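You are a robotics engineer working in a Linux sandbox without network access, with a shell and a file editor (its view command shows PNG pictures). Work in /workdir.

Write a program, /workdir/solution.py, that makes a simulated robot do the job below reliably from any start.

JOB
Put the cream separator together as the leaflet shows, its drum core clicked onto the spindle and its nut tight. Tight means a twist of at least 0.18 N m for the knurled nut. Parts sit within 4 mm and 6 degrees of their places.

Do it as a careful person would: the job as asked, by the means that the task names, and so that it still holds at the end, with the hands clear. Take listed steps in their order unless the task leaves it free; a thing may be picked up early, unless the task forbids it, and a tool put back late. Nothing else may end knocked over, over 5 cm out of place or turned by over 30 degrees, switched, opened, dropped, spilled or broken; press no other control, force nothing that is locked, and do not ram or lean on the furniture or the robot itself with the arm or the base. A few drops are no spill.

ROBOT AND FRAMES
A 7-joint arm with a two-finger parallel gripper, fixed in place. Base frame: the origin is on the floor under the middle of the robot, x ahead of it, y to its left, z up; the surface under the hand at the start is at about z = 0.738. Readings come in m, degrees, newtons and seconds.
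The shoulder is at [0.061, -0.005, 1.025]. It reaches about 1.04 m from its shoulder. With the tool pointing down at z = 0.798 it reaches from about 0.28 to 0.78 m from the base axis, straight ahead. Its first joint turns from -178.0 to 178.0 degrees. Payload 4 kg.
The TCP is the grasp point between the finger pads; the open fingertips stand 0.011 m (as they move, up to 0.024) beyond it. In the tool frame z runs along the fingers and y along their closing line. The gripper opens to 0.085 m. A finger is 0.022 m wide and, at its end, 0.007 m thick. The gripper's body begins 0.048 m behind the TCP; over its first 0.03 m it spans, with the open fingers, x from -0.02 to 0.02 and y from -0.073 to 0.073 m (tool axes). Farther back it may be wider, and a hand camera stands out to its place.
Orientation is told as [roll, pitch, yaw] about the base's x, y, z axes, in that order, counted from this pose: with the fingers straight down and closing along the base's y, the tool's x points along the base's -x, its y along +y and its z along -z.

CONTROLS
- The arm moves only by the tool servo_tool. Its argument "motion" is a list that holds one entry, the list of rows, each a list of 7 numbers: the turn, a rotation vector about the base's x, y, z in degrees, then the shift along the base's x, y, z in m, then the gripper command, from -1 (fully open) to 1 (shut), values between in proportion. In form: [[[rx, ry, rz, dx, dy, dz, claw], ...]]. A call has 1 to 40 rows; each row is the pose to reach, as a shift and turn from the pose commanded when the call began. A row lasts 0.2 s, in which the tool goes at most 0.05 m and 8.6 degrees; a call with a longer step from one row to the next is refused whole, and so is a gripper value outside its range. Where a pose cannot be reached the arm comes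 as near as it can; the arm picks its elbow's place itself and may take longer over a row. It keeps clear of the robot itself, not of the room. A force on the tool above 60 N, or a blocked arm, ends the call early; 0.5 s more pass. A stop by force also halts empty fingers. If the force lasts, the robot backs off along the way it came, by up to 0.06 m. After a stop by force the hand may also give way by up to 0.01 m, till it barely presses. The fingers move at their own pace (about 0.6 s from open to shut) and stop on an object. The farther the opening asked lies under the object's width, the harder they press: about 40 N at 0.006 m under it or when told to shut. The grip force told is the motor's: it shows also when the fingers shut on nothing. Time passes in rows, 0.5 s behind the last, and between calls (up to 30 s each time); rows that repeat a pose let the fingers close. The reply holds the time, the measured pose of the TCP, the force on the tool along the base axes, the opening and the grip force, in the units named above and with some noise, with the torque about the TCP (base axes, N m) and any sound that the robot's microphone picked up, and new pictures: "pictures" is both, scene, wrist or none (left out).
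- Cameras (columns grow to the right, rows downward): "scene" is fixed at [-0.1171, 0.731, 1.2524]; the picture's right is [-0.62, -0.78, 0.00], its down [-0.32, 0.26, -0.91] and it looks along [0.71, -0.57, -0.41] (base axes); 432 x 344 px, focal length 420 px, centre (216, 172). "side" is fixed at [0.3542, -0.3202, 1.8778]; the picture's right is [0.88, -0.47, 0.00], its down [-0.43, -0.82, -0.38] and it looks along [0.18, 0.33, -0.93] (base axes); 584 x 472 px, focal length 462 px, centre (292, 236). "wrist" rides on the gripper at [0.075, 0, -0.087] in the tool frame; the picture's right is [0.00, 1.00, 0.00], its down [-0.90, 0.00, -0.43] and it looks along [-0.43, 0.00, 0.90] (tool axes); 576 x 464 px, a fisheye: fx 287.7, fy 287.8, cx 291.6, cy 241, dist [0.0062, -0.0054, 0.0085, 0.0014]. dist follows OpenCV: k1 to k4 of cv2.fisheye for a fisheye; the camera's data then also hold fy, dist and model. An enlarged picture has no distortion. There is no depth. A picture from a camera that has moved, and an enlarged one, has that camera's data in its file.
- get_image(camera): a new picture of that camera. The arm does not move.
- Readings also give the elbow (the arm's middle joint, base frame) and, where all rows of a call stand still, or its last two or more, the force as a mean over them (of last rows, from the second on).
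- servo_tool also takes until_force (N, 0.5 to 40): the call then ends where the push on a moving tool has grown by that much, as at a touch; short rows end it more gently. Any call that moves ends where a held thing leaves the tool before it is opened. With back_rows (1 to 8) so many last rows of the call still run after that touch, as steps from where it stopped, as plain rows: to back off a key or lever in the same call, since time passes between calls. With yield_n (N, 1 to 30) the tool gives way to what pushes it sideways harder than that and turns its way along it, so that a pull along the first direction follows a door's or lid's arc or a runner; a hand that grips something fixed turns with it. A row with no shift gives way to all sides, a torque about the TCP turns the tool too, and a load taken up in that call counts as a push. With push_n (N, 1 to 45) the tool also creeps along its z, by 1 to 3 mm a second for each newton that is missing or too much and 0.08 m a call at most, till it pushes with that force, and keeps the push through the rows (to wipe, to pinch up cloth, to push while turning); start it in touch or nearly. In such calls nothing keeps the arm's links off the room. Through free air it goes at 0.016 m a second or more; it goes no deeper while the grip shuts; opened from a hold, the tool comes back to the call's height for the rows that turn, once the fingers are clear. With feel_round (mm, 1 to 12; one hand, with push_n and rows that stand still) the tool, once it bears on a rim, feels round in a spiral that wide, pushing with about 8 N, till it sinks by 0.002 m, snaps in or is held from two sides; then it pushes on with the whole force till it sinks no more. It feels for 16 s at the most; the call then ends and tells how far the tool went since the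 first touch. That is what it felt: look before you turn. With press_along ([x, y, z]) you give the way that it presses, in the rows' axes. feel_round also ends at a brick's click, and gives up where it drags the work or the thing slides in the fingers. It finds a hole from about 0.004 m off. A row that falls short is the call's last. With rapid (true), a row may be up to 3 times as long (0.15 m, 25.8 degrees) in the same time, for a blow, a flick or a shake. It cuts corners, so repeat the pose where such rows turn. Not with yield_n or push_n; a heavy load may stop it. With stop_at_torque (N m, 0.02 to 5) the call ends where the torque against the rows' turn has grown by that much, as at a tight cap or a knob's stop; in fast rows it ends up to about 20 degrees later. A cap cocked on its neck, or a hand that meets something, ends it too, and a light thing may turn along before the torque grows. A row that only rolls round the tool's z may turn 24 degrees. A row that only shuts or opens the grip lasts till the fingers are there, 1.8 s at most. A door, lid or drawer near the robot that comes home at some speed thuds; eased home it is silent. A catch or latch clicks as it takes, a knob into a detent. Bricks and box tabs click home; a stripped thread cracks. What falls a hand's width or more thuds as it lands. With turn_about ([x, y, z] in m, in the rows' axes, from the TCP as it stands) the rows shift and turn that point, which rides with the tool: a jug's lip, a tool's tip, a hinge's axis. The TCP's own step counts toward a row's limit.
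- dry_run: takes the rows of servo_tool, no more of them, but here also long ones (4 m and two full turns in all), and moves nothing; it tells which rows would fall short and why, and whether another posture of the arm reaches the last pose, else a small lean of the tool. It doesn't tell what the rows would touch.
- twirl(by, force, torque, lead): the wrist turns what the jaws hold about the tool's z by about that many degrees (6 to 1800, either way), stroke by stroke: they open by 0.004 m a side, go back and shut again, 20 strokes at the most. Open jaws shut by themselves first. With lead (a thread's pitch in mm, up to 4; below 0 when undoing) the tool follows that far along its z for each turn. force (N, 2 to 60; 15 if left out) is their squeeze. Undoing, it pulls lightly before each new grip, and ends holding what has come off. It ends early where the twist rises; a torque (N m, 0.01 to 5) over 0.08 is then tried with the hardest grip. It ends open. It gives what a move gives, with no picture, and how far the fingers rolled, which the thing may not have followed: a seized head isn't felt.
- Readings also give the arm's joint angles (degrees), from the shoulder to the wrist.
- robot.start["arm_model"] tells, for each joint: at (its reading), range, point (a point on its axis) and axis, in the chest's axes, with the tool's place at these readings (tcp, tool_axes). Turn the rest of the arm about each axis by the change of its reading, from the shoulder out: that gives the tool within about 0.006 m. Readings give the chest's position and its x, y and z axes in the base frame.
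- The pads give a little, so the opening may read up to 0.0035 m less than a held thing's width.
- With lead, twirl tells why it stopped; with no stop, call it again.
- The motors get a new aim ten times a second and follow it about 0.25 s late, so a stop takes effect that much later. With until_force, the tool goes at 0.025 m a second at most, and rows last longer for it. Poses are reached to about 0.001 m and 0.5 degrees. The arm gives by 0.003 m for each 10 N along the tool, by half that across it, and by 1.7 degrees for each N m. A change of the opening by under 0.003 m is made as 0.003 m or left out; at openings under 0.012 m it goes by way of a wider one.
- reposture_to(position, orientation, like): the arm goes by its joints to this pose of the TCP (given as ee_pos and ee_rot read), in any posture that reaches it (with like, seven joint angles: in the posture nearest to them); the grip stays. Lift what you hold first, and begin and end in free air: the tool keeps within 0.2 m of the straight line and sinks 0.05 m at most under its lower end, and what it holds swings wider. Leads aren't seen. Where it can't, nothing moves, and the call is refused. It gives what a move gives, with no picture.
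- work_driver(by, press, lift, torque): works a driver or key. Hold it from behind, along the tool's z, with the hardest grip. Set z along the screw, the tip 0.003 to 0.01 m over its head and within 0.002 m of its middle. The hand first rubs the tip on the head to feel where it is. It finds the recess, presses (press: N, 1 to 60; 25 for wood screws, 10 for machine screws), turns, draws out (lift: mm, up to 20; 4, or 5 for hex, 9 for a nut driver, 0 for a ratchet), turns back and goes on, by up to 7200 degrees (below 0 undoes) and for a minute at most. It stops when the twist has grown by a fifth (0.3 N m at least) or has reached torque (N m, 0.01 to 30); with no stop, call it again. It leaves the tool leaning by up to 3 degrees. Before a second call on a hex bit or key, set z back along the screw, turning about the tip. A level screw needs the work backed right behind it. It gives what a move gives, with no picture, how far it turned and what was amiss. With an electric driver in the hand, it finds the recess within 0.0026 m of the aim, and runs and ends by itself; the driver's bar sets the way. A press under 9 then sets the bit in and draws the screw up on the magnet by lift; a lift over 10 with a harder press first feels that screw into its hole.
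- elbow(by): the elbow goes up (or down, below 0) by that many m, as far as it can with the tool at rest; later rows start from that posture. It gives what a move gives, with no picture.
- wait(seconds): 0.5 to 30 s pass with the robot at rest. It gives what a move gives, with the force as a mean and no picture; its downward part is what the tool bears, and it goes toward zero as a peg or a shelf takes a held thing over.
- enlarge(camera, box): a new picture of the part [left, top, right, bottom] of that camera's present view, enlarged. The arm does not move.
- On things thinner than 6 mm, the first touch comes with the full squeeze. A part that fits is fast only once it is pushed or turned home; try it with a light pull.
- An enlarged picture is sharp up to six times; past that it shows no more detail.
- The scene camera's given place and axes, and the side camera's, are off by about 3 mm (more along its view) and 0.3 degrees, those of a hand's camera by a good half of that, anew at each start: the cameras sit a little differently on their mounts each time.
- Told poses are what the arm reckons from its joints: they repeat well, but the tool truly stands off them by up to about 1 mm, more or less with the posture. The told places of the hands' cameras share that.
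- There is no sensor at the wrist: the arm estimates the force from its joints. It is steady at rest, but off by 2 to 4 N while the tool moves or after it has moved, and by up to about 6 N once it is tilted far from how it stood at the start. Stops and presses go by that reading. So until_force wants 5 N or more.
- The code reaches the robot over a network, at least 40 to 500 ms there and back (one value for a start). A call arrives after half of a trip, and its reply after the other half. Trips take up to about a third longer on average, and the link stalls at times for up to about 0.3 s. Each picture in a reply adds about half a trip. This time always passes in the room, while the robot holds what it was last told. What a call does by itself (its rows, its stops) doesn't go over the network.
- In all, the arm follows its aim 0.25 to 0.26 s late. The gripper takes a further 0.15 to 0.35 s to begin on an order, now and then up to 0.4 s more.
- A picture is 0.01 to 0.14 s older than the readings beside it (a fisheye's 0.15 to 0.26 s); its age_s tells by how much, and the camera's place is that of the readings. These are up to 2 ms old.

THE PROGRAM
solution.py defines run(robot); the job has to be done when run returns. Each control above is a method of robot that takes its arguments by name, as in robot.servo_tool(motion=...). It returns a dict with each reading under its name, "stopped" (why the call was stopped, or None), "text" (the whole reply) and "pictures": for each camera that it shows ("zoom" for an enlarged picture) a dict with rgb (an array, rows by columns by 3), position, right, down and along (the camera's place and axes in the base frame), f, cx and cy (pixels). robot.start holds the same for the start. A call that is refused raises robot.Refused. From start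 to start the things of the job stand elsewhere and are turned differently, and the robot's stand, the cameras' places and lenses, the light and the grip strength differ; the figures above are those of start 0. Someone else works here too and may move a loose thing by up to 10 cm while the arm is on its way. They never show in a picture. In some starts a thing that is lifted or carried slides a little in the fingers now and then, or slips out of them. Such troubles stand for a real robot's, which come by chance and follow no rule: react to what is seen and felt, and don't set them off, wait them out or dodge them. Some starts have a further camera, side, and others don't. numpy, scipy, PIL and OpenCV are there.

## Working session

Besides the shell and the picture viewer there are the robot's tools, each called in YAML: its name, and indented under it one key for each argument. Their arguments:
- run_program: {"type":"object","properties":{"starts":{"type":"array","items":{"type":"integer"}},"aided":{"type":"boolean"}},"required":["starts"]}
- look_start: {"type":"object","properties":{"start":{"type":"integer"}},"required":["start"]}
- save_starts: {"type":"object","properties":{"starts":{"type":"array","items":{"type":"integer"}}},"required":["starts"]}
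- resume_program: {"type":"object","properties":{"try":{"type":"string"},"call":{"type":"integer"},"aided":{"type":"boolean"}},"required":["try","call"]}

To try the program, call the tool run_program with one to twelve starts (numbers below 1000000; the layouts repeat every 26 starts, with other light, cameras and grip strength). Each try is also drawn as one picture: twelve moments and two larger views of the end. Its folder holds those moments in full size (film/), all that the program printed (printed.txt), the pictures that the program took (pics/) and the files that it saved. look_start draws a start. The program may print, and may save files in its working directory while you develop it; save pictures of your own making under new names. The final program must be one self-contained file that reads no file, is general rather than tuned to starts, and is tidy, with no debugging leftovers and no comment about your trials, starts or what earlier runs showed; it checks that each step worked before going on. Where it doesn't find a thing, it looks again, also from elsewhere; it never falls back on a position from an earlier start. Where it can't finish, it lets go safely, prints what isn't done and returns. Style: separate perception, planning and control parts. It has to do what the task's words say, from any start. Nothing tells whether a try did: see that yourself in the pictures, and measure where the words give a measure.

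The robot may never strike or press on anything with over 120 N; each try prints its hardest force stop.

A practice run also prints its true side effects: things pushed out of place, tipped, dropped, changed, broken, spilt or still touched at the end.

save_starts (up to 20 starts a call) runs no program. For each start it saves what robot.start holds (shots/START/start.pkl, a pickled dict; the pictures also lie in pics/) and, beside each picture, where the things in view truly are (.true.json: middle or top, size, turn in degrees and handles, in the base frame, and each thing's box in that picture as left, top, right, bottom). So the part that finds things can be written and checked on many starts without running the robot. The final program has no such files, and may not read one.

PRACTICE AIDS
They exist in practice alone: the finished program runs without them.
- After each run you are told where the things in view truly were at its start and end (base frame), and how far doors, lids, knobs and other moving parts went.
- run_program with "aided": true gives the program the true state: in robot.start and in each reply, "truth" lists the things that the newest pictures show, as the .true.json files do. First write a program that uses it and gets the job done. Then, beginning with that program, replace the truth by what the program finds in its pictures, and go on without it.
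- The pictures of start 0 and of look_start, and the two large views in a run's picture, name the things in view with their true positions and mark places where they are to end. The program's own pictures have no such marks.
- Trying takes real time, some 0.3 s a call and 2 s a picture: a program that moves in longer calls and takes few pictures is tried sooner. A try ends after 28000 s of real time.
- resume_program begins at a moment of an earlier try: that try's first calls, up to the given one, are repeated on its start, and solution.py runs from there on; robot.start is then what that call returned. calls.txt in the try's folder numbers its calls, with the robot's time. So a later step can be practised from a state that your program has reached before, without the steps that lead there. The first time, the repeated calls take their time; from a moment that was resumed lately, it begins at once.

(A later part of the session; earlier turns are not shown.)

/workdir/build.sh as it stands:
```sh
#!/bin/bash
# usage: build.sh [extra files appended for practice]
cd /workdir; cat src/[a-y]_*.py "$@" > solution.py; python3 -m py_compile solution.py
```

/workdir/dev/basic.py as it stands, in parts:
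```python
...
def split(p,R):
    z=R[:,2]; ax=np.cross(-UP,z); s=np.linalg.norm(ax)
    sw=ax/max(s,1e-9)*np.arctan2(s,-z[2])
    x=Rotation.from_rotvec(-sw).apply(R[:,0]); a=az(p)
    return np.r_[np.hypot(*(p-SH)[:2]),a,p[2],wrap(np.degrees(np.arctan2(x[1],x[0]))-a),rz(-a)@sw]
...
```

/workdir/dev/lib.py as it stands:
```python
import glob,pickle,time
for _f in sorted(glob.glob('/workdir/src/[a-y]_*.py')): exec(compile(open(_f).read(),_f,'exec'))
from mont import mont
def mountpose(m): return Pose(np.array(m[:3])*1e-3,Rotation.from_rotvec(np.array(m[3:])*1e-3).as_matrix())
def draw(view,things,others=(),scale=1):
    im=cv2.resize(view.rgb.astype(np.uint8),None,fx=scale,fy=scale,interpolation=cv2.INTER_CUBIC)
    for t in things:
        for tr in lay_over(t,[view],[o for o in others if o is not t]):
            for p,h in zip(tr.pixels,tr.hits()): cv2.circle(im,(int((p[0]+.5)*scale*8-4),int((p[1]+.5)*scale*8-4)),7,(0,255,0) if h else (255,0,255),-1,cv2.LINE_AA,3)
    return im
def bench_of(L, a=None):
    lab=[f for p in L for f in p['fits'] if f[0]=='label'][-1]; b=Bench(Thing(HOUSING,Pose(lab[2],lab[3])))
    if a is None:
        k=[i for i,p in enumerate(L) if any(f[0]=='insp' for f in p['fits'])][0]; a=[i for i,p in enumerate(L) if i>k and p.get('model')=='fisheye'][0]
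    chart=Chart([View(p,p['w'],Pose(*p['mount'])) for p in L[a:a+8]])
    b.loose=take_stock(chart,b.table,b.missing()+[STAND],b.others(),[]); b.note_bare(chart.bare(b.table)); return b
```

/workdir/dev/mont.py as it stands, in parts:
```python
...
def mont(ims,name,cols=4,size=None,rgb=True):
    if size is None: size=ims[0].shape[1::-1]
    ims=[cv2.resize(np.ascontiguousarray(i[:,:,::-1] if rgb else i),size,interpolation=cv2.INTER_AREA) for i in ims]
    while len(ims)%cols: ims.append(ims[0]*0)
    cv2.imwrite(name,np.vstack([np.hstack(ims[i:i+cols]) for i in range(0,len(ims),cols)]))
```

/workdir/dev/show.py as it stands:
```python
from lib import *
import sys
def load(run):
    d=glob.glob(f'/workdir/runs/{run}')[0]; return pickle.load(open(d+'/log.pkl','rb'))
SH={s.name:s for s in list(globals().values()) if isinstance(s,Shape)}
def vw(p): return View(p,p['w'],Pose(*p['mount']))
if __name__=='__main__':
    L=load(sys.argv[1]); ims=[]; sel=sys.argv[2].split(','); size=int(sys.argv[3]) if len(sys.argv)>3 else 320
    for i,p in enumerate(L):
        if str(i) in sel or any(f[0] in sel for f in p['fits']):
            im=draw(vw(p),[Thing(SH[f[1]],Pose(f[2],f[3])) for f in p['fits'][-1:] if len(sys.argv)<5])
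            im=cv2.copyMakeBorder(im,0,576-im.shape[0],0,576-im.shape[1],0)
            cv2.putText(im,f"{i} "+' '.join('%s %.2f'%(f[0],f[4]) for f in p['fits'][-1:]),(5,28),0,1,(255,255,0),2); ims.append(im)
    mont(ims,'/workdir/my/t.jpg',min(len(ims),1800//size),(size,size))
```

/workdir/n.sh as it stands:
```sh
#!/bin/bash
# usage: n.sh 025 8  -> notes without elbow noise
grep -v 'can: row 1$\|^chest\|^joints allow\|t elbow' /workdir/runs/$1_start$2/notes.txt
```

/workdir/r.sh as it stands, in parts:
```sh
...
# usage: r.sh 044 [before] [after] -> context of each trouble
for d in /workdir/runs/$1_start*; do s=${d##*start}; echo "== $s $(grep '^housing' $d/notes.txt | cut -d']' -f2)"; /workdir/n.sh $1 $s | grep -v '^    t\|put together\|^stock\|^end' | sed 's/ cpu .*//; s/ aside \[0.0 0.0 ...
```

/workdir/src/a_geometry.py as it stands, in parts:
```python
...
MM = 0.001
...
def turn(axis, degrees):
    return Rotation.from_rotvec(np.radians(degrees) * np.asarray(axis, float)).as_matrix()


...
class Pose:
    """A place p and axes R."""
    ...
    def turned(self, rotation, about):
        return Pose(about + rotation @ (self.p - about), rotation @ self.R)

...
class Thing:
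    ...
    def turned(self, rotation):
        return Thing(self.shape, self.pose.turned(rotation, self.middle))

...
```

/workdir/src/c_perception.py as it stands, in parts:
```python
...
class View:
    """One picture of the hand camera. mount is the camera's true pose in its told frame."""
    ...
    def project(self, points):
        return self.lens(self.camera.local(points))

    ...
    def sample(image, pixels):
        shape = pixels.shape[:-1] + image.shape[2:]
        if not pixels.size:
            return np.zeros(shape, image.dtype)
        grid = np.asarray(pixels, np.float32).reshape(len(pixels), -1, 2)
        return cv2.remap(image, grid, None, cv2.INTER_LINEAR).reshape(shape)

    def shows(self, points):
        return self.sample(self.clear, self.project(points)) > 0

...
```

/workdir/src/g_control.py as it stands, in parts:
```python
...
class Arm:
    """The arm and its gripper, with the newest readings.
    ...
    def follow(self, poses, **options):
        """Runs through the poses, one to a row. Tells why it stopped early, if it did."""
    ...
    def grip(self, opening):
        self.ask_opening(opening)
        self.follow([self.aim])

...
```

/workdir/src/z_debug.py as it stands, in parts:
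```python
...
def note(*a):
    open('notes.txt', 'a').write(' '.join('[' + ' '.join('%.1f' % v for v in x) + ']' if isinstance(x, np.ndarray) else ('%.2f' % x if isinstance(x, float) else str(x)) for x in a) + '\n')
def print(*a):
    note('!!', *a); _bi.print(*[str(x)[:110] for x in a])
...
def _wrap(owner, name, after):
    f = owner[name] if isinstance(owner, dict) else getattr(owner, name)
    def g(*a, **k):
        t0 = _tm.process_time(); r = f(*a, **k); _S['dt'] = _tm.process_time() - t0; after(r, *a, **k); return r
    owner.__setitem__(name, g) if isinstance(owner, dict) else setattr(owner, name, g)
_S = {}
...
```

View /workdir/my/t.jpg

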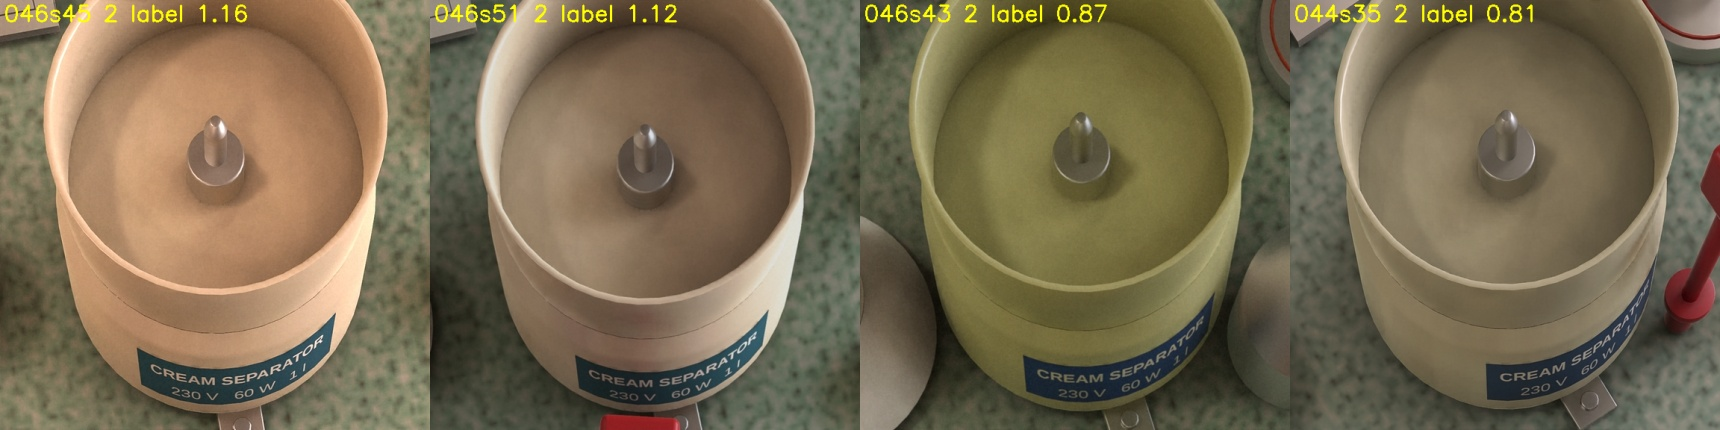

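```bash
cd /workdir/dev && cat > _t.py <<'E'
from show import *
for d in sorted(glob.glob('/workdir/runs/04[46]_start*')):
    s=int(d.split('start')[1]); L=load(d.split('/')[-1])
    p=[p for p in L if any(f[0]=='label' for f in p['fits'])][-1]; f=p['fits'][-1]
    v=View(p,p['w'],Pose(*L[-1]['mount'])); pose=Pose(f[2],f[3]); out=[]
    for side in (-1,1):
        a=side*np.arange(33,48,.1); pts=np.array([pose(np.array([(74.1,0,21),(73.8,0,27),(73.5,0,32.5),(72.6,0,46.5)])*MM@turn(Z,x).T) for x in a])
        val=np.log(View.sample(v.rgb,v.project(pts))[...,0]+10).mean(1); g=val[10:]-val[:-10]; out.append(a[5+g.argmax()])
    print(s,s%26,round(pose.yaw),np.round(out,1),'mid',round(np.mean(out),2))
E
python3 _t.py
```

```text
35 9 -95 [-39.7  36.2] mid -1.75
36 10 -136 [-39.9  40.1] mid 0.1
37 11 -150 [-40.6  40.7] mid 0.05
38 12 -120 [-40.5  40.5] mid 0.0
39 13 -148 [-39.9  40.9] mid 0.5
40 14 -125 [-40.   40.8] mid 0.4
34 8 -171 [-40.2  41.4] mid 0.6
41 15 -125 [-40.8  40.2] mid -0.3
42 16 -127 [-40.3  41.1] mid 0.4
43 17 -143 [-40.2  41.1] mid 0.45
45 19 -133 [-40.8  40.4] mid -0.2
46 20 -134 [-40.8  40.3] mid -0.25
47 21 -131 [-40.4  40.3] mid -0.05
48 22 -124 [-40.2  41.4] mid 0.6
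49 23 -132 [-40.4  40.9] mid 0.25
50 24 -133 [-40.5  40.3] mid -0.1
51 25 -129 [-40.5  40.4] mid -0.05
70 18 -130 [-40.8  40.8] mid 0.0
```

```bash
cd /workdir && grep -n twirl runs/046_start48/calls.txt; grep twirl runs/046_start*/notes.txt | awk '{print $1,$5,$6,$9,$10}' | sed 's/runs.046_//; s/.notes.txt//' | paste -sd' ' | fold -w 200; cat >> src/z_debug.py <<'E'
_wrap(Bench, 'porch', lambda r, s, h, g: r and note('  porch', (r.p - h.p) * 1e3))
E
cat > my/torque.py <<'E'

def run(robot):
    arm = Arm(robot)
    def yaws():
        r = robot.get_image(camera='wrist')
        return [(t['name'][-4:], t['yaw'], t['centre'][2]) for t in r['truth'] if t['name'] in ('knurled nut', 'drum core')]
    print(yaws(), _S['reply']['ft_torque'])
    arm.grip(0); print(yaws(), _S['reply']['ft_torque'])
    for k in range(14):
        arm.follow([arm.aim.turned(turn(Z, -0.5), arm.aim.p)])
        r = robot.wait(seconds=0.5)
        print(k, r['ee_rot'][2], r['ft_torque'][2], yaws(), r.get('heard'))
        if abs(r['ft_torque'][2]) > 0.42: break
E
./build.sh src/z_debug.py my/torque.py
```

```text
175:175 458.4 s twirl
176:176 486.9 s twirl
start34: 890.00 6 916.5] None start34: 193.00 4 916.2] the start41: 890.00 6 926.0] None start41: 193.00 4 925.1] the start42: 890.00 6 922.0] None start42: 192.00 4 921.3] the start43: 890.00 6 926.5
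] None start43: 190.00 4 925.5] the start45: 900.00 6 928.7] None start45: 193.00 4 928.5] the start46: 910.00 6 914.5] None start46: 143.00 3 914.2] the start47: 920.00 6 915.8] None start47: 218.00 
4 915.3] the start48: 910.00 6 921.4] None start48: 154.00 3 920.6] the start49: 900.00 6 916.7] None start49: 181.00 4 915.7] the start50: 890.00 6 927.9] None start50: 193.00 4 926.7] the start51: 9
10.00 6 927.7] None start51: 151.00 3 927.7] the start70: 920.00 6 921.7] None start70: 143.00 3 921.2] the
```

resume_program:
  try: "046_start48"
  call: 176
  aided: true

```text
start 48: the program ran to its end; ended at 514 s after 30 calls; force stops 0; side effects: sep nut is still touched; picture: runs/047_start48/film.png
truly, at the start (base frame, m): cone disc middle [0.456, 0.158, 0.755], turned -112.0 degrees; cone disc middle [0.589, 0.256, 0.755], turned 138.0 degrees; cone disc middle [0.724, 0.008, 0.755], turned 14.0 degrees; drum hood middle [0.332, 0.187, 0.775], turned 42.0 degrees; milk spout middle [0.216, 0.331, 0.756], turned 146.0 degrees; cream spout middle [0.903, 0.102, 0.756], turned -50.0 degrees; float chamber middle [0.391, 0.452, 0.776], turned -26.0 degrees; orange float middle [0.384, 0.291, 0.753], turned -25.0 degrees; milk hopper middle [0.194, 0.558, 0.779], turned -35.0 degrees; red stopper middle [0.507, 0.216, 0.789], turned 95.0 degrees; drum core middle [0.697, 0.237, 0.787], turned -37.0 degrees; knurled nut middle [0.824, -0.122, 0.746], turned 159.0 degrees
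truly, at the end (base frame, m): cone disc middle [0.493, 0.326, 0.842], turned -85.0 degrees; cone disc middle [0.492, 0.326, 0.866], turned -151.0 degrees; cone disc middle [0.493, 0.325, 0.854], turned 56.0 degrees; drum hood middle [0.492, 0.325, 0.861], turned 53.0 degrees; milk spout middle [0.216, 0.331, 0.756], turned 146.0 degrees; cream spout middle [0.903, 0.102, 0.756], turned -50.0 degrees; float chamber middle [0.391, 0.452, 0.776], turned -26.0 degrees; orange float middle [0.384, 0.291, 0.753], turned -25.0 degrees; milk hopper middle [0.194, 0.558, 0.779], turned -35.0 degrees; red stopper middle [0.507, 0.216, 0.789], turned 95.0 degrees; drum core middle [0.492, 0.325, 0.865], turned 4.0 degrees; knurled nut middle [0.492, 0.325, 0.901], turned -143.0 degrees; wiring chart middle [0.76, 0.435, 0.862], turned 146.0 degrees; separator leaflet middle [0.396, 0.675, 0.873], turned -34.0 degrees
[('core', 4.0, 0.865), (' nut', -141.0, 0.901)] [-0.04, -0.02, -0.01]
[('core', 4.0, 0.865), (' nut', -141.0, 0.901)] [-0.01, 0.0, -0.01]
0 75.5 0.21 [('core', 4.0, 0.865), (' nut', -141.0, 0.901)] None
1 75.0 0.31 [('core', 4.0, 0.865), (' nut', -141.0, 0.901)] None
2 74.6 0.27 [('core', 4.0, 0.865), (' nut', -141.0, 0.901)] None
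3 74.2 0.34 [('core', 4.0, 0.865), (' nut', -141.0, 0.901)] None
4 73.9 0.34 [('core', 4.0, 0.865), (' nut', -142.0, 0.901)] None
5 73.4 0.35 [('core', 4.0, 0.865), (' nut', -142.0, 0.901)] None
6 72.9 0.41 [('core', 4.0, 0.865), (' nut', -142.0, 0.901)] None
7 72.5 0.38 [('core', 4.0, 0.865), (' nut', -143.0, 0.901)] None
8 71.8 0.43 [('core', 4.0, 0.865), (' nut', -143.0, 0.901)] None
```

```bash
cd /workdir && ./build.sh src/z_debug.py && cd dev && cat > _t.py <<'E'
from show import *
import os
ims={}
for d in sorted(glob.glob('/workdir/runs/0*_start*'),reverse=True):
    s=int(d.split('start')[1])%26
    if s in ims or not os.path.exists(d+'/log.pkl'): continue
    try:
        L=load(d.split('/')[-1]); f=[f for p in L for f in p['fits'] if f[0]=='label'][-1]
    except Exception: continue
    pose=Pose(f[2],f[3]); c=pose([-.17,-.125,.045])
    V=[vw(p) for p in L[:22] if p.get('model')=='fisheye']
    eye=pose([.0,-.125,.35]); v=min((v for v in V if v.shows(c[None])[0]),key=lambda v:np.linalg.norm(v.camera.p-eye))
    u,w=np.meshgrid(np.linspace(-.09,.09,200),np.linspace(.075,-.06,150))
    pts=c+u[...,None]*pose.R[:,1]+w[...,None]*(-.57*pose.R[:,0]+.82*Z)
    im=View.sample(v.rgb,v.project(pts)); im=np.clip(im*200/np.percentile(im,80,axis=(0,1)),0,255).astype(np.uint8).copy()
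    cv2.putText(im,str(s),(3,18),0,.6,(255,0,255),2); ims[s]=im
print(sorted(ims))
mont([ims[k] for k in sorted(ims)],'/workdir/my/t.jpg',7,(240,180))
E
python3 _t.py
```

```text
[0, 1, 2, 3, 4, 5, 6, 7, 8, 9, 10, 11, 12, 13, 14, 15, 16, 17, 18, 19, 20, 21, 22, 23, 24, 25]
```

View /workdir/my/t.jpg

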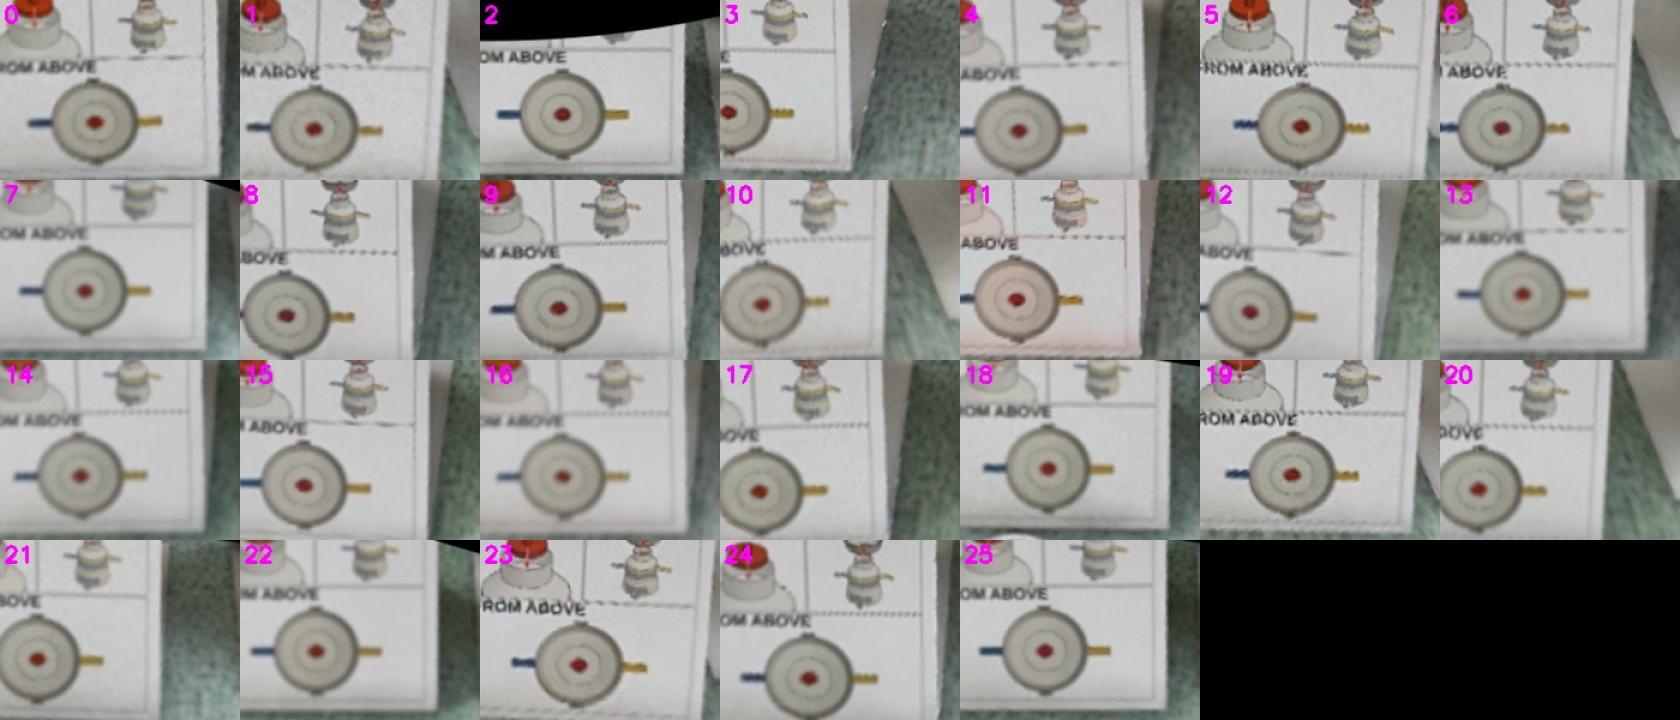

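run_program:
  starts: [96,122,52,53,54,55,56,57,58,59]

```text
start 96: the program ran to its end; ended at 6851 s after 2150 calls; force stops 0; side effects: net chart on the floor; sep cream on the floor; net chart was pushed out of place; picture: runs/048_start96/film.png
truly, at the start (base frame, m): cone disc middle [0.757, 0.207, 0.759], turned -68.0 degrees; cone disc middle [0.53, 0.16, 0.759], turned -162.0 degrees; cone disc middle [0.451, 0.093, 0.759], turned -134.0 degrees; drum hood middle [0.373, 0.17, 0.778], turned 148.0 degrees; milk spout middle [0.132, 0.34, 0.76], turned -67.0 degrees; cream spout middle [0.732, -0.093, 0.76], turned -47.0 degrees; float chamber middle [0.397, 0.467, 0.78], turned -36.0 degrees; orange float middle [0.334, 0.271, 0.757], turned -37.0 degrees; milk hopper middle [0.22, 0.573, 0.783], turned -45.0 degrees; red stopper middle [0.6, 0.429, 0.755], turned -39.0 degrees; drum core middle [0.615, 0.26, 0.79], turned 32.0 degrees; knurled nut middle [0.728, 0.075, 0.75], turned 75.0 degrees
truly, at the end (base frame, m): cone disc middle [0.482, 0.329, 0.87], turned -46.0 degrees; cone disc middle [0.482, 0.329, 0.858], turned -143.0 degrees; cone disc middle [0.481, 0.329, 0.846], turned -109.0 degrees; drum hood middle [0.482, 0.329, 0.864], turned 153.0 degrees; milk spout middle [0.457, 0.35, 0.849], turned 140.0 degrees; cream spout middle [-0.032, -0.41, 0.02], turned -164.0 degrees; float chamber middle [0.397, 0.467, 0.78], turned -36.0 degrees; orange float middle [0.336, 0.3, 0.757], turned -34.0 degrees; milk hopper middle [0.22, 0.573, 0.783], turned -45.0 degrees; red stopper middle [0.536, 0.255, 0.754], turned 129.0 degrees; drum core middle [0.481, 0.329, 0.868], turned 52.0 degrees; knurled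 nut middle [0.481, 0.329, 0.905], turned 95.0 degrees
truly, parts that move: cherry stoner lever turns from 0 (shut) to 74 (open) degrees: -0 at the start, -0 to -0 on the way, -0 at the end
Setback: the cone disc isn't where it was.
Setback: the milk spout isn't where it was.
Setback: the milk spout is nowhere to be seen.
Setback: the milk spout is nowhere to be seen.
Setback: the milk spout is nowhere to be seen.
Setback: the milk spout is nowhere to be seen.
Setback: the cream spout is nowhere to be seen.
Setback: the cream spout is nowhere to be seen.
Setback: the cream spout is nowhere to be seen.
Setback: the cream spout is nowhere to be seen.
Setback: the cream spout is nowhere to be seen.
Setback: the cream spout is nowhere to be seen.
Setback: the cream spout is nowhere to be seen.
Not done: cream spout, float chamber, orange float, milk hopper, red stopper

start 122: the program ran to its end; ended at 1007 s after 415 calls; force stops 0; side effects: none; picture: runs/048_start122/film.png
truly, at the start (base frame, m): cone disc middle [0.757, 0.208, 0.75], turned -68.0 degrees; cone disc middle [0.53, 0.16, 0.75], turned -162.0 degrees; cone disc middle [0.451, 0.093, 0.75], turned -134.0 degrees; drum hood middle [0.373, 0.17, 0.769], turned 148.0 degrees; milk spout middle [0.131, 0.34, 0.751], turned -67.0 degrees; cream spout middle [0.732, -0.093, 0.751], turned -47.0 degrees; float chamber middle [0.397, 0.467, 0.771], turned -36.0 degrees; orange float middle [0.334, 0.271, 0.748], turned -37.0 degrees; milk hopper middle [0.22, 0.573, 0.774], turned -45.0 degrees; red stopper middle [0.6, 0.43, 0.746], turned -39.0 degrees; drum core middle [0.615, 0.26, 0.781], turned 32.0 degrees; knurled nut middle [0.728, 0.076, 0.741], turned 75.0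 degrees
truly, at the end (base frame, m): cone disc middle [0.481, 0.33, 0.861], turned 72.0 degrees; cone disc middle [0.481, 0.329, 0.849], turned -144.0 degrees; cone disc middle [0.481, 0.33, 0.837], turned -111.0 degrees; drum hood middle [0.481, 0.329, 0.855], turned 152.0 degrees; milk spout middle [0.457, 0.35, 0.84], turned 140.0 degrees; cream spout middle [0.506, 0.308, 0.866], turned -40.0 degrees; float chamber middle [0.482, 0.329, 0.912], turned -121.0 degrees; orange float middle [0.482, 0.329, 0.926], turned -77.0 degrees; milk hopper middle [0.481, 0.329, 0.981], turned -56.0 degrees; red stopper middle [0.482, 0.33, 0.995], turned -39.0 degrees; knurled nut middle [0.481, 0.329, 0.896], turned 95.0 degrees
The cream separator is put together.

start 52: the program ran to its end; ended at 795 s after 364 calls; force stops 0; side effects: none; picture: runs/048_start52/film.png
truly, at the start (base frame, m): cone disc middle [0.605, 0.179, 0.75], turned -108.0 degrees; cone disc middle [0.58, 0.07, 0.75], turned 27.0 degrees; cone disc middle [0.673, -0.017, 0.75], turned 170.0 degrees; drum hood middle [0.38, 0.228, 0.769], turned 141.0 degrees; milk spout middle [0.212, 0.328, 0.751], turned 143.0 degrees; cream spout middle [0.853, 0.081, 0.751], turned -160.0 degrees; float chamber middle [0.38, 0.447, 0.771], turned -31.0 degrees; orange float middle [0.503, 0.195, 0.748], turned -35.0 degrees; milk hopper middle [0.219, 0.543, 0.774], turned -32.0 degrees; red stopper middle [0.602, 0.315, 0.784], turned -47.0 degrees; drum core middle [0.688, 0.271, 0.781], turned -48.0 degrees; knurled nut middle [0.786, -0.075, 0.741], turned -171.0 degrees
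truly, at the end (base frame, m): cone disc middle [0.516, 0.336, 0.861], turned -80.0 degrees; cone disc middle [0.516, 0.335, 0.837], turned 54.0 degrees; cone disc middle [0.517, 0.336, 0.849], turned -147.0 degrees; drum hood middle [0.517, 0.335, 0.855], turned 154.0 degrees; milk spout middle [0.49, 0.352, 0.84], turned 148.0 degrees; cream spout middle [0.543, 0.319, 0.866], turned -33.0 degrees; float chamber middle [0.516, 0.336, 0.912], turned -123.0 degrees; orange float middle [0.517, 0.337, 0.926], turned 53.0 degrees; milk hopper middle [0.516, 0.337, 0.981], turned -51.0 degrees; red stopper middle [0.517, 0.337, 0.995], turned -32.0 degrees; drum core middle [0.516, 0.336, 0.859], turned -20.0 degrees; knurled nut middle [0.516, 0.336, 0.896], turned -138.0 degrees
The cream separator is put together.

start 53: the program ran to its end; ended at 827 s after 350 calls; force stops 0; side effects: none; picture: runs/048_start53/film.png
truly, at the start (base frame, m): cone disc middle [0.614, 0.084, 0.763], turned 61.0 degrees; cone disc middle [0.526, -0.006, 0.763], turned 83.0 degrees; cone disc middle [0.646, -0.126, 0.763], turned -2.0 degrees; drum hood middle [0.438, 0.096, 0.783], turned 180.0 degrees; milk spout middle [0.317, 0.331, 0.764], turned 123.0 degrees; cream spout middle [0.834, -0.056, 0.764], turned 165.0 degrees; float chamber middle [0.513, 0.385, 0.784], turned -56.0 degrees; orange float middle [0.487, 0.219, 0.761], turned -43.0 degrees; milk hopper middle [0.387, 0.523, 0.787], turned -52.0 degrees; red stopper middle [0.743, 0.075, 0.797], turned -135.0 degrees; drum core middle [0.714, 0.231, 0.795], turned -160.0 degrees; knurled nut middle [0.738, -0.192, 0.754], turned -80.0 degrees; separator leaflet middle [0.607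, 0.592, 0.881], turned -53.0 degrees
truly, at the end (base frame, m): cone disc middle [0.599, 0.228, 0.874], turned 86.0 degrees; cone disc middle [0.599, 0.228, 0.862], turned 107.0 degrees; cone disc middle [0.599, 0.229, 0.85], turned 37.0 degrees; drum hood middle [0.599, 0.228, 0.869], turned -171.0 degrees; milk spout middle [0.58, 0.253, 0.853], turned 129.0 degrees; cream spout middle [0.619, 0.204, 0.879], turned -52.0 degrees; float chamber middle [0.599, 0.228, 0.925], turned -137.0 degrees; orange float middle [0.599, 0.229, 0.939], turned -19.0 degrees; milk hopper middle [0.599, 0.229, 0.994], turned -70.0 degrees; red stopper middle [0.599, 0.229, 1.008], turned -51.0 degrees; drum core middle [0.599, 0.229, 0.873], turned -1.0 degrees; knurled nut middle [0.599, 0.229, 0.909], turned -60.0 degrees
The cream separator is put together.

start 54: the program ran to its end; ended at 884 s after 351 calls; force stops 0; side effects: none; picture: runs/048_start54/film.png
truly, at the start (base frame, m): cone disc middle [0.391, 0.154, 0.761], turned 42.0 degrees; cone disc middle [0.488, -0.02, 0.761], turned 12.0 degrees; cone disc middle [0.563, -0.087, 0.761], turned 31.0 degrees; drum hood middle [0.546, 0.084, 0.781], turned -64.0 degrees; milk spout middle [0.248, 0.378, 0.762], turned 126.0 degrees; cream spout middle [0.746, 0.012, 0.762], turned -64.0 degrees; float chamber middle [0.46, 0.46, 0.782], turned -57.0 degrees; orange float middle [0.417, 0.279, 0.759], turned -70.0 degrees; milk hopper middle [0.342, 0.588, 0.785], turned -55.0 degrees; red stopper middle [0.65, -0.14, 0.795], turned 102.0 degrees; drum core middle [0.659, 0.171, 0.793], turned 71.0 degrees; knurled nut middle [0.704, -0.189, 0.752], turned 24.0 degrees
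truly, at the end (base frame, m): cone disc middle [0.534, 0.253, 0.848], turned 46.0 degrees; cone disc middle [0.534, 0.252, 0.872], turned 46.0 degrees; cone disc middle [0.534, 0.253, 0.86], turned 80.0 degrees; drum hood middle [0.534, 0.252, 0.867], turned -44.0 degrees; milk spout middle [0.515, 0.279, 0.851], turned 124.0 degrees; cream spout middle [0.551, 0.226, 0.877], turned -56.0 degrees; float chamber middle [0.534, 0.252, 0.923], turned -143.0 degrees; orange float middle [0.534, 0.252, 0.937], turned -156.0 degrees; milk hopper middle [0.534, 0.252, 0.992], turned -53.0 degrees; red stopper middle [0.534, 0.253, 1.006], turned 124.0 degrees; drum core middle [0.534, 0.252, 0.871], turned 150.0 degrees; knurled nut middle [0.534, 0.252, 0.907], turned 74.0 degrees
The cream separator is put together.

start 55: the program ran to its end; ended at 817 s after 366 calls; force stops 0; side effects: none; picture: runs/048_start55/film.png
truly, at the start (base frame, m): cone disc middle [0.691, -0.037, 0.761], turned -71.0 degrees; cone disc middle [0.693, -0.18, 0.761], turned 36.0 degrees; cone disc middle [0.738, -0.272, 0.761], turned 33.0 degrees; drum hood middle [0.48, -0.021, 0.781], turned 160.0 degrees; milk spout middle [0.4, 0.243, 0.762], turned 124.0 degrees; cream spout middle [0.92, -0.266, 0.762], turned 146.0 degrees; float chamber middle [0.607, 0.278, 0.782], turned -57.0 degrees; orange float middle [0.554, 0.125, 0.759], turned -57.0 degrees; milk hopper middle [0.5, 0.424, 0.785], turned -58.0 degrees; red stopper middle [0.577, -0.118, 0.795], turned -40.0 degrees; drum core middle [0.804, 0.031, 0.793], turned 175.0 degrees; knurled nut middle [0.846, -0.102, 0.752], turned -130.0 degrees
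truly, at the end (base frame, m): cone disc middle [0.678, 0.109, 0.861], turned -54.0 degrees; cone disc middle [0.678, 0.108, 0.849], turned 38.0 degrees; cone disc middle [0.678, 0.108, 0.873], turned 65.0 degrees; drum hood middle [0.678, 0.108, 0.867], turned 178.0 degrees; milk spout middle [0.661, 0.135, 0.851], turned 122.0 degrees; cream spout middle [0.695, 0.081, 0.877], turned -57.0 degrees; float chamber middle [0.677, 0.108, 0.923], turned -145.0 degrees; orange float middle [0.678, 0.108, 0.938], turned -100.0 degrees; milk hopper middle [0.677, 0.109, 0.992], turned -74.0 degrees; red stopper middle [0.678, 0.109, 1.006], turned -58.0 degrees; drum core middle [0.678, 0.108, 0.871], turned -153.0 degrees; knurled nut middle [0.678, 0.108, 0.908], turned -129.0 degrees
The cream separator is put together.

start 56: the program ran to its end; ended at 810 s after 365 calls; force stops 0; side effects: none; picture: runs/048_start56/film.png
truly, at the start (base frame, m): cone disc middle [0.625, -0.297, 0.748], turned 15.0 degrees; cone disc middle [0.46, -0.349, 0.748], turned -101.0 degrees; cone disc middle [0.54, -0.474, 0.748], turned 172.0 degrees; drum hood middle [0.474, -0.165, 0.768], turned -150.0 degrees; milk spout middle [0.531, 0.131, 0.749], turned 79.0 degrees; cream spout middle [0.7, -0.497, 0.749], turned -86.0 degrees; float chamber middle [0.721, 0.049, 0.769], turned -95.0 degrees; orange float middle [0.513, -0.049, 0.746], turned -93.0 degrees; milk hopper middle [0.716, 0.232, 0.772], turned -95.0 degrees; red stopper middle [0.592, -0.176, 0.782], turned -79.0 degrees; drum core middle [0.747, -0.249, 0.78], turned -8.0 degrees; knurled nut middle [0.449, -0.485, 0.739], turned -126.0 degrees
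truly, at the end (base frame, m): cone disc middle [0.672, -0.128, 0.86], turned 54.0 degrees; cone disc middle [0.672, -0.128, 0.836], turned -31.0 degrees; cone disc middle [0.671, -0.128, 0.848], turned -133.0 degrees; drum hood middle [0.672, -0.128, 0.854], turned -125.0 degrees; milk spout middle [0.674, -0.097, 0.838], turned 85.0 degrees; cream spout middle [0.668, -0.16, 0.864], turned -95.0 degrees; float chamber middle [0.671, -0.128, 0.91], turned -173.0 degrees; orange float middle [0.671, -0.129, 0.925], turned -128.0 degrees; milk hopper middle [0.672, -0.128, 0.979], turned -72.0 degrees; red stopper middle [0.672, -0.129, 0.994], turned -95.0 degrees; drum core middle [0.671, -0.128, 0.858], turned -42.0 degrees; knurled nut middle [0.671, -0.128, 0.895], turned -83.0 degrees
truly, parts that move: cherry stoner lever turns from 0 (shut) to 74 (open) degrees: -0 at the start, -0 to -0 on the way, -0 at the end
The cream separator is put together.

start 57: the program ran to its end; ended at 1028 s after 445 calls; force stops 0; side effects: none; picture: runs/048_start57/film.png
truly, at the start (base frame, m): cone disc middle [0.38, 0.197, 0.749], turned 150.0 degrees; cone disc middle [0.497, 0.168, 0.749], turned -44.0 degrees; cone disc middle [0.597, 0.04, 0.749], turned 37.0 degrees; drum hood middle [0.265, 0.271, 0.769], turned 94.0 degrees; milk spout middle [0.131, 0.414, 0.75], turned 146.0 degrees; cream spout middle [0.793, 0.136, 0.75], turned 48.0 degrees; float chamber middle [0.272, 0.546, 0.77], turned 141.0 degrees; orange float middle [0.293, 0.387, 0.747], turned -43.0 degrees; milk hopper middle [0.024, 0.66, 0.773], turned 38.0 degrees; red stopper middle [0.659, 0.236, 0.783], turned -39.0 degrees; drum core middle [0.539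, 0.331, 0.781], turned -101.0 degrees; knurled nut middle [0.619, 0.168, 0.74], turned -81.0 degrees
truly, at the end (base frame, m): cone disc middle [0.408, 0.411, 0.861], turned 163.0 degrees; cone disc middle [0.408, 0.411, 0.849], turned -16.0 degrees; cone disc middle [0.408, 0.411, 0.837], turned 79.0 degrees; drum hood middle [0.408, 0.411, 0.855], turned 92.0 degrees; milk spout middle [0.382, 0.43, 0.839], turned 145.0 degrees; cream spout middle [0.434, 0.394, 0.865], turned -33.0 degrees; float chamber middle [0.407, 0.411, 0.911], turned 63.0 degrees; orange float middle [0.408, 0.411, 0.926], turned 165.0 degrees; milk hopper middle [0.407, 0.412, 0.98], turned 21.0 degrees; red stopper middle [0.408, 0.412, 0.994], turned -32.0 degrees; drum core middle [0.408, 0.411, 0.859], turned -88.0 degrees; knurled nut middle [0.408, 0.411, 0.896], turned -67.0 degrees
Setback: the drum hood isn't where it was.
The cream spout has shifted, and is fitted anew.
The cream separator is put together.

start 58: the program ran to its end; ended at 802 s after 352 calls; force stops 0; side effects: none; picture: runs/048_start58/film.png
truly, at the start (base frame, m): cone disc middle [0.441, 0.124, 0.764], turned 57.0 degrees; cone disc middle [0.536, 0.054, 0.764], turned 174.0 degrees; cone disc middle [0.627, -0.006, 0.764], turned 42.0 degrees; drum hood middle [0.399, 0.223, 0.783], turned -41.0 degrees; milk spout middle [0.208, 0.399, 0.765], turned 140.0 degrees; cream spout middle [0.817, 0.146, 0.765], turned -46.0 degrees; float chamber middle [0.392, 0.486, 0.785], turned 153.0 degrees; orange float middle [0.327, 0.288, 0.762], turned 166.0 degrees; milk hopper middle [0.245, 0.604, 0.788], turned -41.0 degrees; red stopper middle [0.696, 0.103, 0.798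], turned 69.0 degrees; drum core middle [0.676, 0.292, 0.795], turned 153.0 degrees; knurled nut middle [0.718, -0.061, 0.755], turned -168.0 degrees
truly, at the end (base frame, m): cone disc middle [0.508, 0.354, 0.851], turned 71.0 degrees; cone disc middle [0.508, 0.355, 0.875], turned -152.0 degrees; cone disc middle [0.508, 0.355, 0.863], turned 75.0 degrees; drum hood middle [0.507, 0.355, 0.869], turned -49.0 degrees; milk spout middle [0.482, 0.375, 0.854], turned 139.0 degrees; cream spout middle [0.531, 0.333, 0.88], turned -41.0 degrees; float chamber middle [0.508, 0.354, 0.926], turned 67.0 degrees; orange float middle [0.508, 0.354, 0.94], turned 154.0 degrees; milk hopper middle [0.508, 0.354, 0.995], turned -40.0 degrees; red stopper middle [0.508, 0.355, 1.009], turned 138.0 degrees; drum core middle [0.508, 0.354, 0.873], turned -144.0 degrees; knurled nut middle [0.508, 0.354, 0.91], turned -151.0 degrees
The cream separator is put together.

start 59: the program ran to its end; ended at 780 s after 352 calls; force stops 0; side effects: none; picture: runs/048_start59/film.png
truly, at the start (base frame, m): cone disc middle [0.531, -0.105, 0.746], turned -56.0 degrees; cone disc middle [0.589, -0.222, 0.746], turned -68.0 degrees; cone disc middle [0.741, -0.334, 0.746], turned 3.0 degrees; drum hood middle [0.439, -0.022, 0.766], turned 52.0 degrees; milk spout middle [0.358, 0.208, 0.747], turned 122.0 degrees; cream spout middle [0.836, -0.208, 0.747], turned -63.0 degrees; float chamber middle [0.538, 0.272, 0.767], turned -46.0 degrees; orange float middle [0.505, 0.093, 0.744], turned -50.0 degrees; milk hopper middle [0.371, 0.482, 0.77], turned 8.0 degrees; red stopper middle [0.63, -0.029, 0.78], turned 10.0 degrees; drum core middle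 [0.721, -0.006, 0.778], turned -65.0 degrees; knurled nut middle [0.697, -0.213, 0.737], turned -105.0 degrees
truly, at the end (base frame, m): cone disc middle [0.609, 0.091, 0.857], turned -35.0 degrees; cone disc middle [0.61, 0.092, 0.833], turned -36.0 degrees; cone disc middle [0.609, 0.091, 0.845], turned 76.0 degrees; drum hood middle [0.61, 0.092, 0.852], turned 53.0 degrees; milk spout middle [0.594, 0.12, 0.836], turned 119.0 degrees; cream spout middle [0.625, 0.064, 0.862], turned -60.0 degrees; float chamber middle [0.609, 0.092, 0.908], turned 2.0 degrees; orange float middle [0.61, 0.091, 0.922], turned 88.0 degrees; milk hopper middle [0.61, 0.092, 0.977], turned -32.0 degrees; red stopper middle [0.61, 0.092, 0.991], turned -58.0 degrees; drum core middle [0.609, 0.092, 0.856], turned -33.0 degrees; knurled nut middle [0.609, 0.092, 0.892], turned -99.0 degrees
The cream separator is put together.
```

```bash
cd /workdir && ./n.sh 048 96 | grep -v '^    t\|hunt' | sed 's/ cpu .*//; s/ aside \[0.0 0.0 0.0\]//; s/; the commanded.*//' | cut -c1-190 | grep -v 'held\|unwind' | head -52; ./n.sh 048 96 | grep HEARD | cut -c1-170 | head
```

```text
spot housing [481.7 327.6 747.1] 0.57
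housing [481.4 328.7 743.5] -130.00 1.00 1.00
  insp drum core 9 [1.7 0.9 -8.5] tilt 7.54 yaw 0.08 m 0.10
stock 11 hopper 220,572 0.64 spout 118,367 0.49 spout 710,-71 0.62 chamber 397,467 0.57 float 334,271 0.67 hood 373,170 0.55 stand 608,115 0.78 disc 451,93 0.50 disc 758,207 0.49 disc 529,16
  insp red stopper 19 [-0.0 -0.7 2.0] tilt 93.84 yaw 0.26 m 0.68
plan drum core n 1 r0.61 tw-10 lean0 -> r0.53 tw-3 lean0 cost 0.01
  seen 21 [-0.5 0.0 0.0] 0.00 m 0.96
  insp drum core 23 [0.1 -0.4 0.2] tilt 0.18 yaw 0.00 m 0.94
  insp drum core 25 [-0.1 -0.2 -0.5] tilt 0.13 yaw -0.00 m 0.95
plan cone disc n 2 r0.40 tw2 lean0 -> r0.53 tw-3 lean0 cost 0.00
  seen 27 [-0.1 -0.1 0.0] 0.00 m 0.96
  insp cone disc 29 [0.2 0.6 0.7] tilt 0.71 yaw -0.00 m 0.92
plan cone disc n 3 r0.73 tw-121 lean10 -> r0.53 tw-3 lean10 cost 1.90
  seen 31 [4.2 -4.1 0.0] 0.00 m 0.15
!! Setback: the cone disc isn't where it was.
  insp cone disc 32 [0.2 0.1 -10.9] tilt 0.61 yaw 0.00 m 0.90
stock 34 hopper 220,572 0.61 spout 118,368 0.47 spout 710,-71 0.61 chamber 397,467 0.59 float 334,271 0.71 hood 373,170 0.55 stand 608,115 0.76 disc 531,160 0.52 disc 690,135 0.47 nut 729,75
  insp red stopper 42 [0.6 0.3 -0.5] tilt 93.72 yaw 0.41 m 0.68
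plan cone disc n 3 r0.50 tw-4 lean0 -> r0.53 tw-3 lean0 cost 0.00
  seen 44 [-0.7 0.0 0.0] 0.00 m 0.96
  insp cone disc 46 [0.3 0.5 0.3] tilt 0.05 yaw 0.00 m 0.89
plan cone disc n 4 r0.64 tw3 lean0 -> r0.53 tw-3 lean0 cost 0.00
  seen 48 [0.2 0.7 0.0] 0.00 m 0.95
  insp cone disc 50 [0.6 0.2 0.8] tilt 0.22 yaw 0.00 m 0.92
plan drum hood n 5 r0.36 tw1 lean0 -> r0.53 tw-3 lean0 cost 0.00
  seen 52 [0.7 0.4 0.0] 0.00 m 0.89
  insp drum hood 54 [-0.1 -0.0 0.7] tilt 0.07 yaw 0.00 m 0.90
plan knurled nut n 6 r0.67 tw-6 lean0 -> r0.53 tw-3 lean0 cost 0.00
  seen 56 [-1.1 0.7 0.0] 0.00 m 0.95
  insp knurled nut 58 [-0.0 0.2 3.1] tilt 0.17 yaw 0.00 m 0.95
  twirl t 491.50 910.00 6 [481.9 328.9 924.6] None 
  twirl t 519.60 151.00 3 [481.5 328.9 923.7] the twist at the wrist rose to the torque asked for 
  insp knurled nut 60 [0.1 -0.1 -2.2] tilt 0.24 yaw 0.00 m 0.95
plan float chamber n 9 r0.58 tw66 lean0 -> r0.53 tw-3 lean0 aside [-39.5 21.6 0.0] cost 3.32
plan orange float n 10 r0.39 tw30 lean0 -> r0.53 tw-3 lean0 cost 0.06
stopover red stopper tilt 93.72 r0.72 tw12 lean30 -> r0.44 tw-117 lean30 [504.3 119.1 754.2] tilt 93.72 w 32.00 cost 46.74
stopover red stopper tilt 93.72 r0.72 tw12 lean30 -> r0.44 tw-117 lean30 [504.3 119.1 754.2] tilt 93.72 w 32.00 cost 46.74
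  porch [-26.2 -45.5 105.0]
  seen 62 [2.6 2.9 0.0] 2.14 m 0.80
  porch [-28.8 -49.8 115.1]
  insp milk spout 65 [4.4 1.0 -5.7] tilt 5.50 yaw -0.15 m 0.23
stock 67 hopper 220,572 0.70 spout 120,368 0.55 chamber 397,467 0.56 float 334,271 0.67 stand 607,114 0.56 stopper 514,145 0.36
  insp cream spout 75 [4.8 -1.0 -3.9] tilt 5.11 yaw -0.07 m 0.15
  insp cream spout 96 [2.4 -4.6 12.8] tilt 82.60 yaw -1.21 m 0.27
  insp red stopper 99 [4.6 -3.0 -0.0] tilt 94.91 yaw 14.30 m 0.24
  SHORT [175.3 -55.1 94.1 123.3 78.5 96.8 -147.7]  row 17 (row 17: joint 1 at its end (1 is at the shoulder); short by 0.004 m and 2.0 degrees)
  insp red stopper 101 [-4.7 7.2 -6.3] tilt 90.65 yaw 5.58 m 0.21
  SHORT [175.2 -57.4 92.3 122.6 78.8 100.2 -148.1]  row 17 (row 17: joint 1 at its end (1 is at the shoulder); short by 0.004 m and 2.0 degrees)
  insp red stopper 103 [-5.5 2.9 3.3] tilt 94.26 yaw -5.98 m 0.22
plan milk spout n 7 r0.43 tw67 lean30 -> r0.48 tw-44 lean30 cost 2.94
  seen 125 [-5.2 -4.6 -0.3] 0.00 m 0.11
!! Setback: the milk spout isn't where it was.
    t 147.00 n 2  p [482.4 328.6 939.0] err [0.8 -0.0 23.1] F [-4.9 -7.0 35.5] w 0.0  HEARD snap
    t 586.70 n 29  p [495.8 87.7 794.8] err [-0.1 -0.3 -1.0] F [-1.2 -0.6 -3.2] w 34.8  HEARD thud
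```

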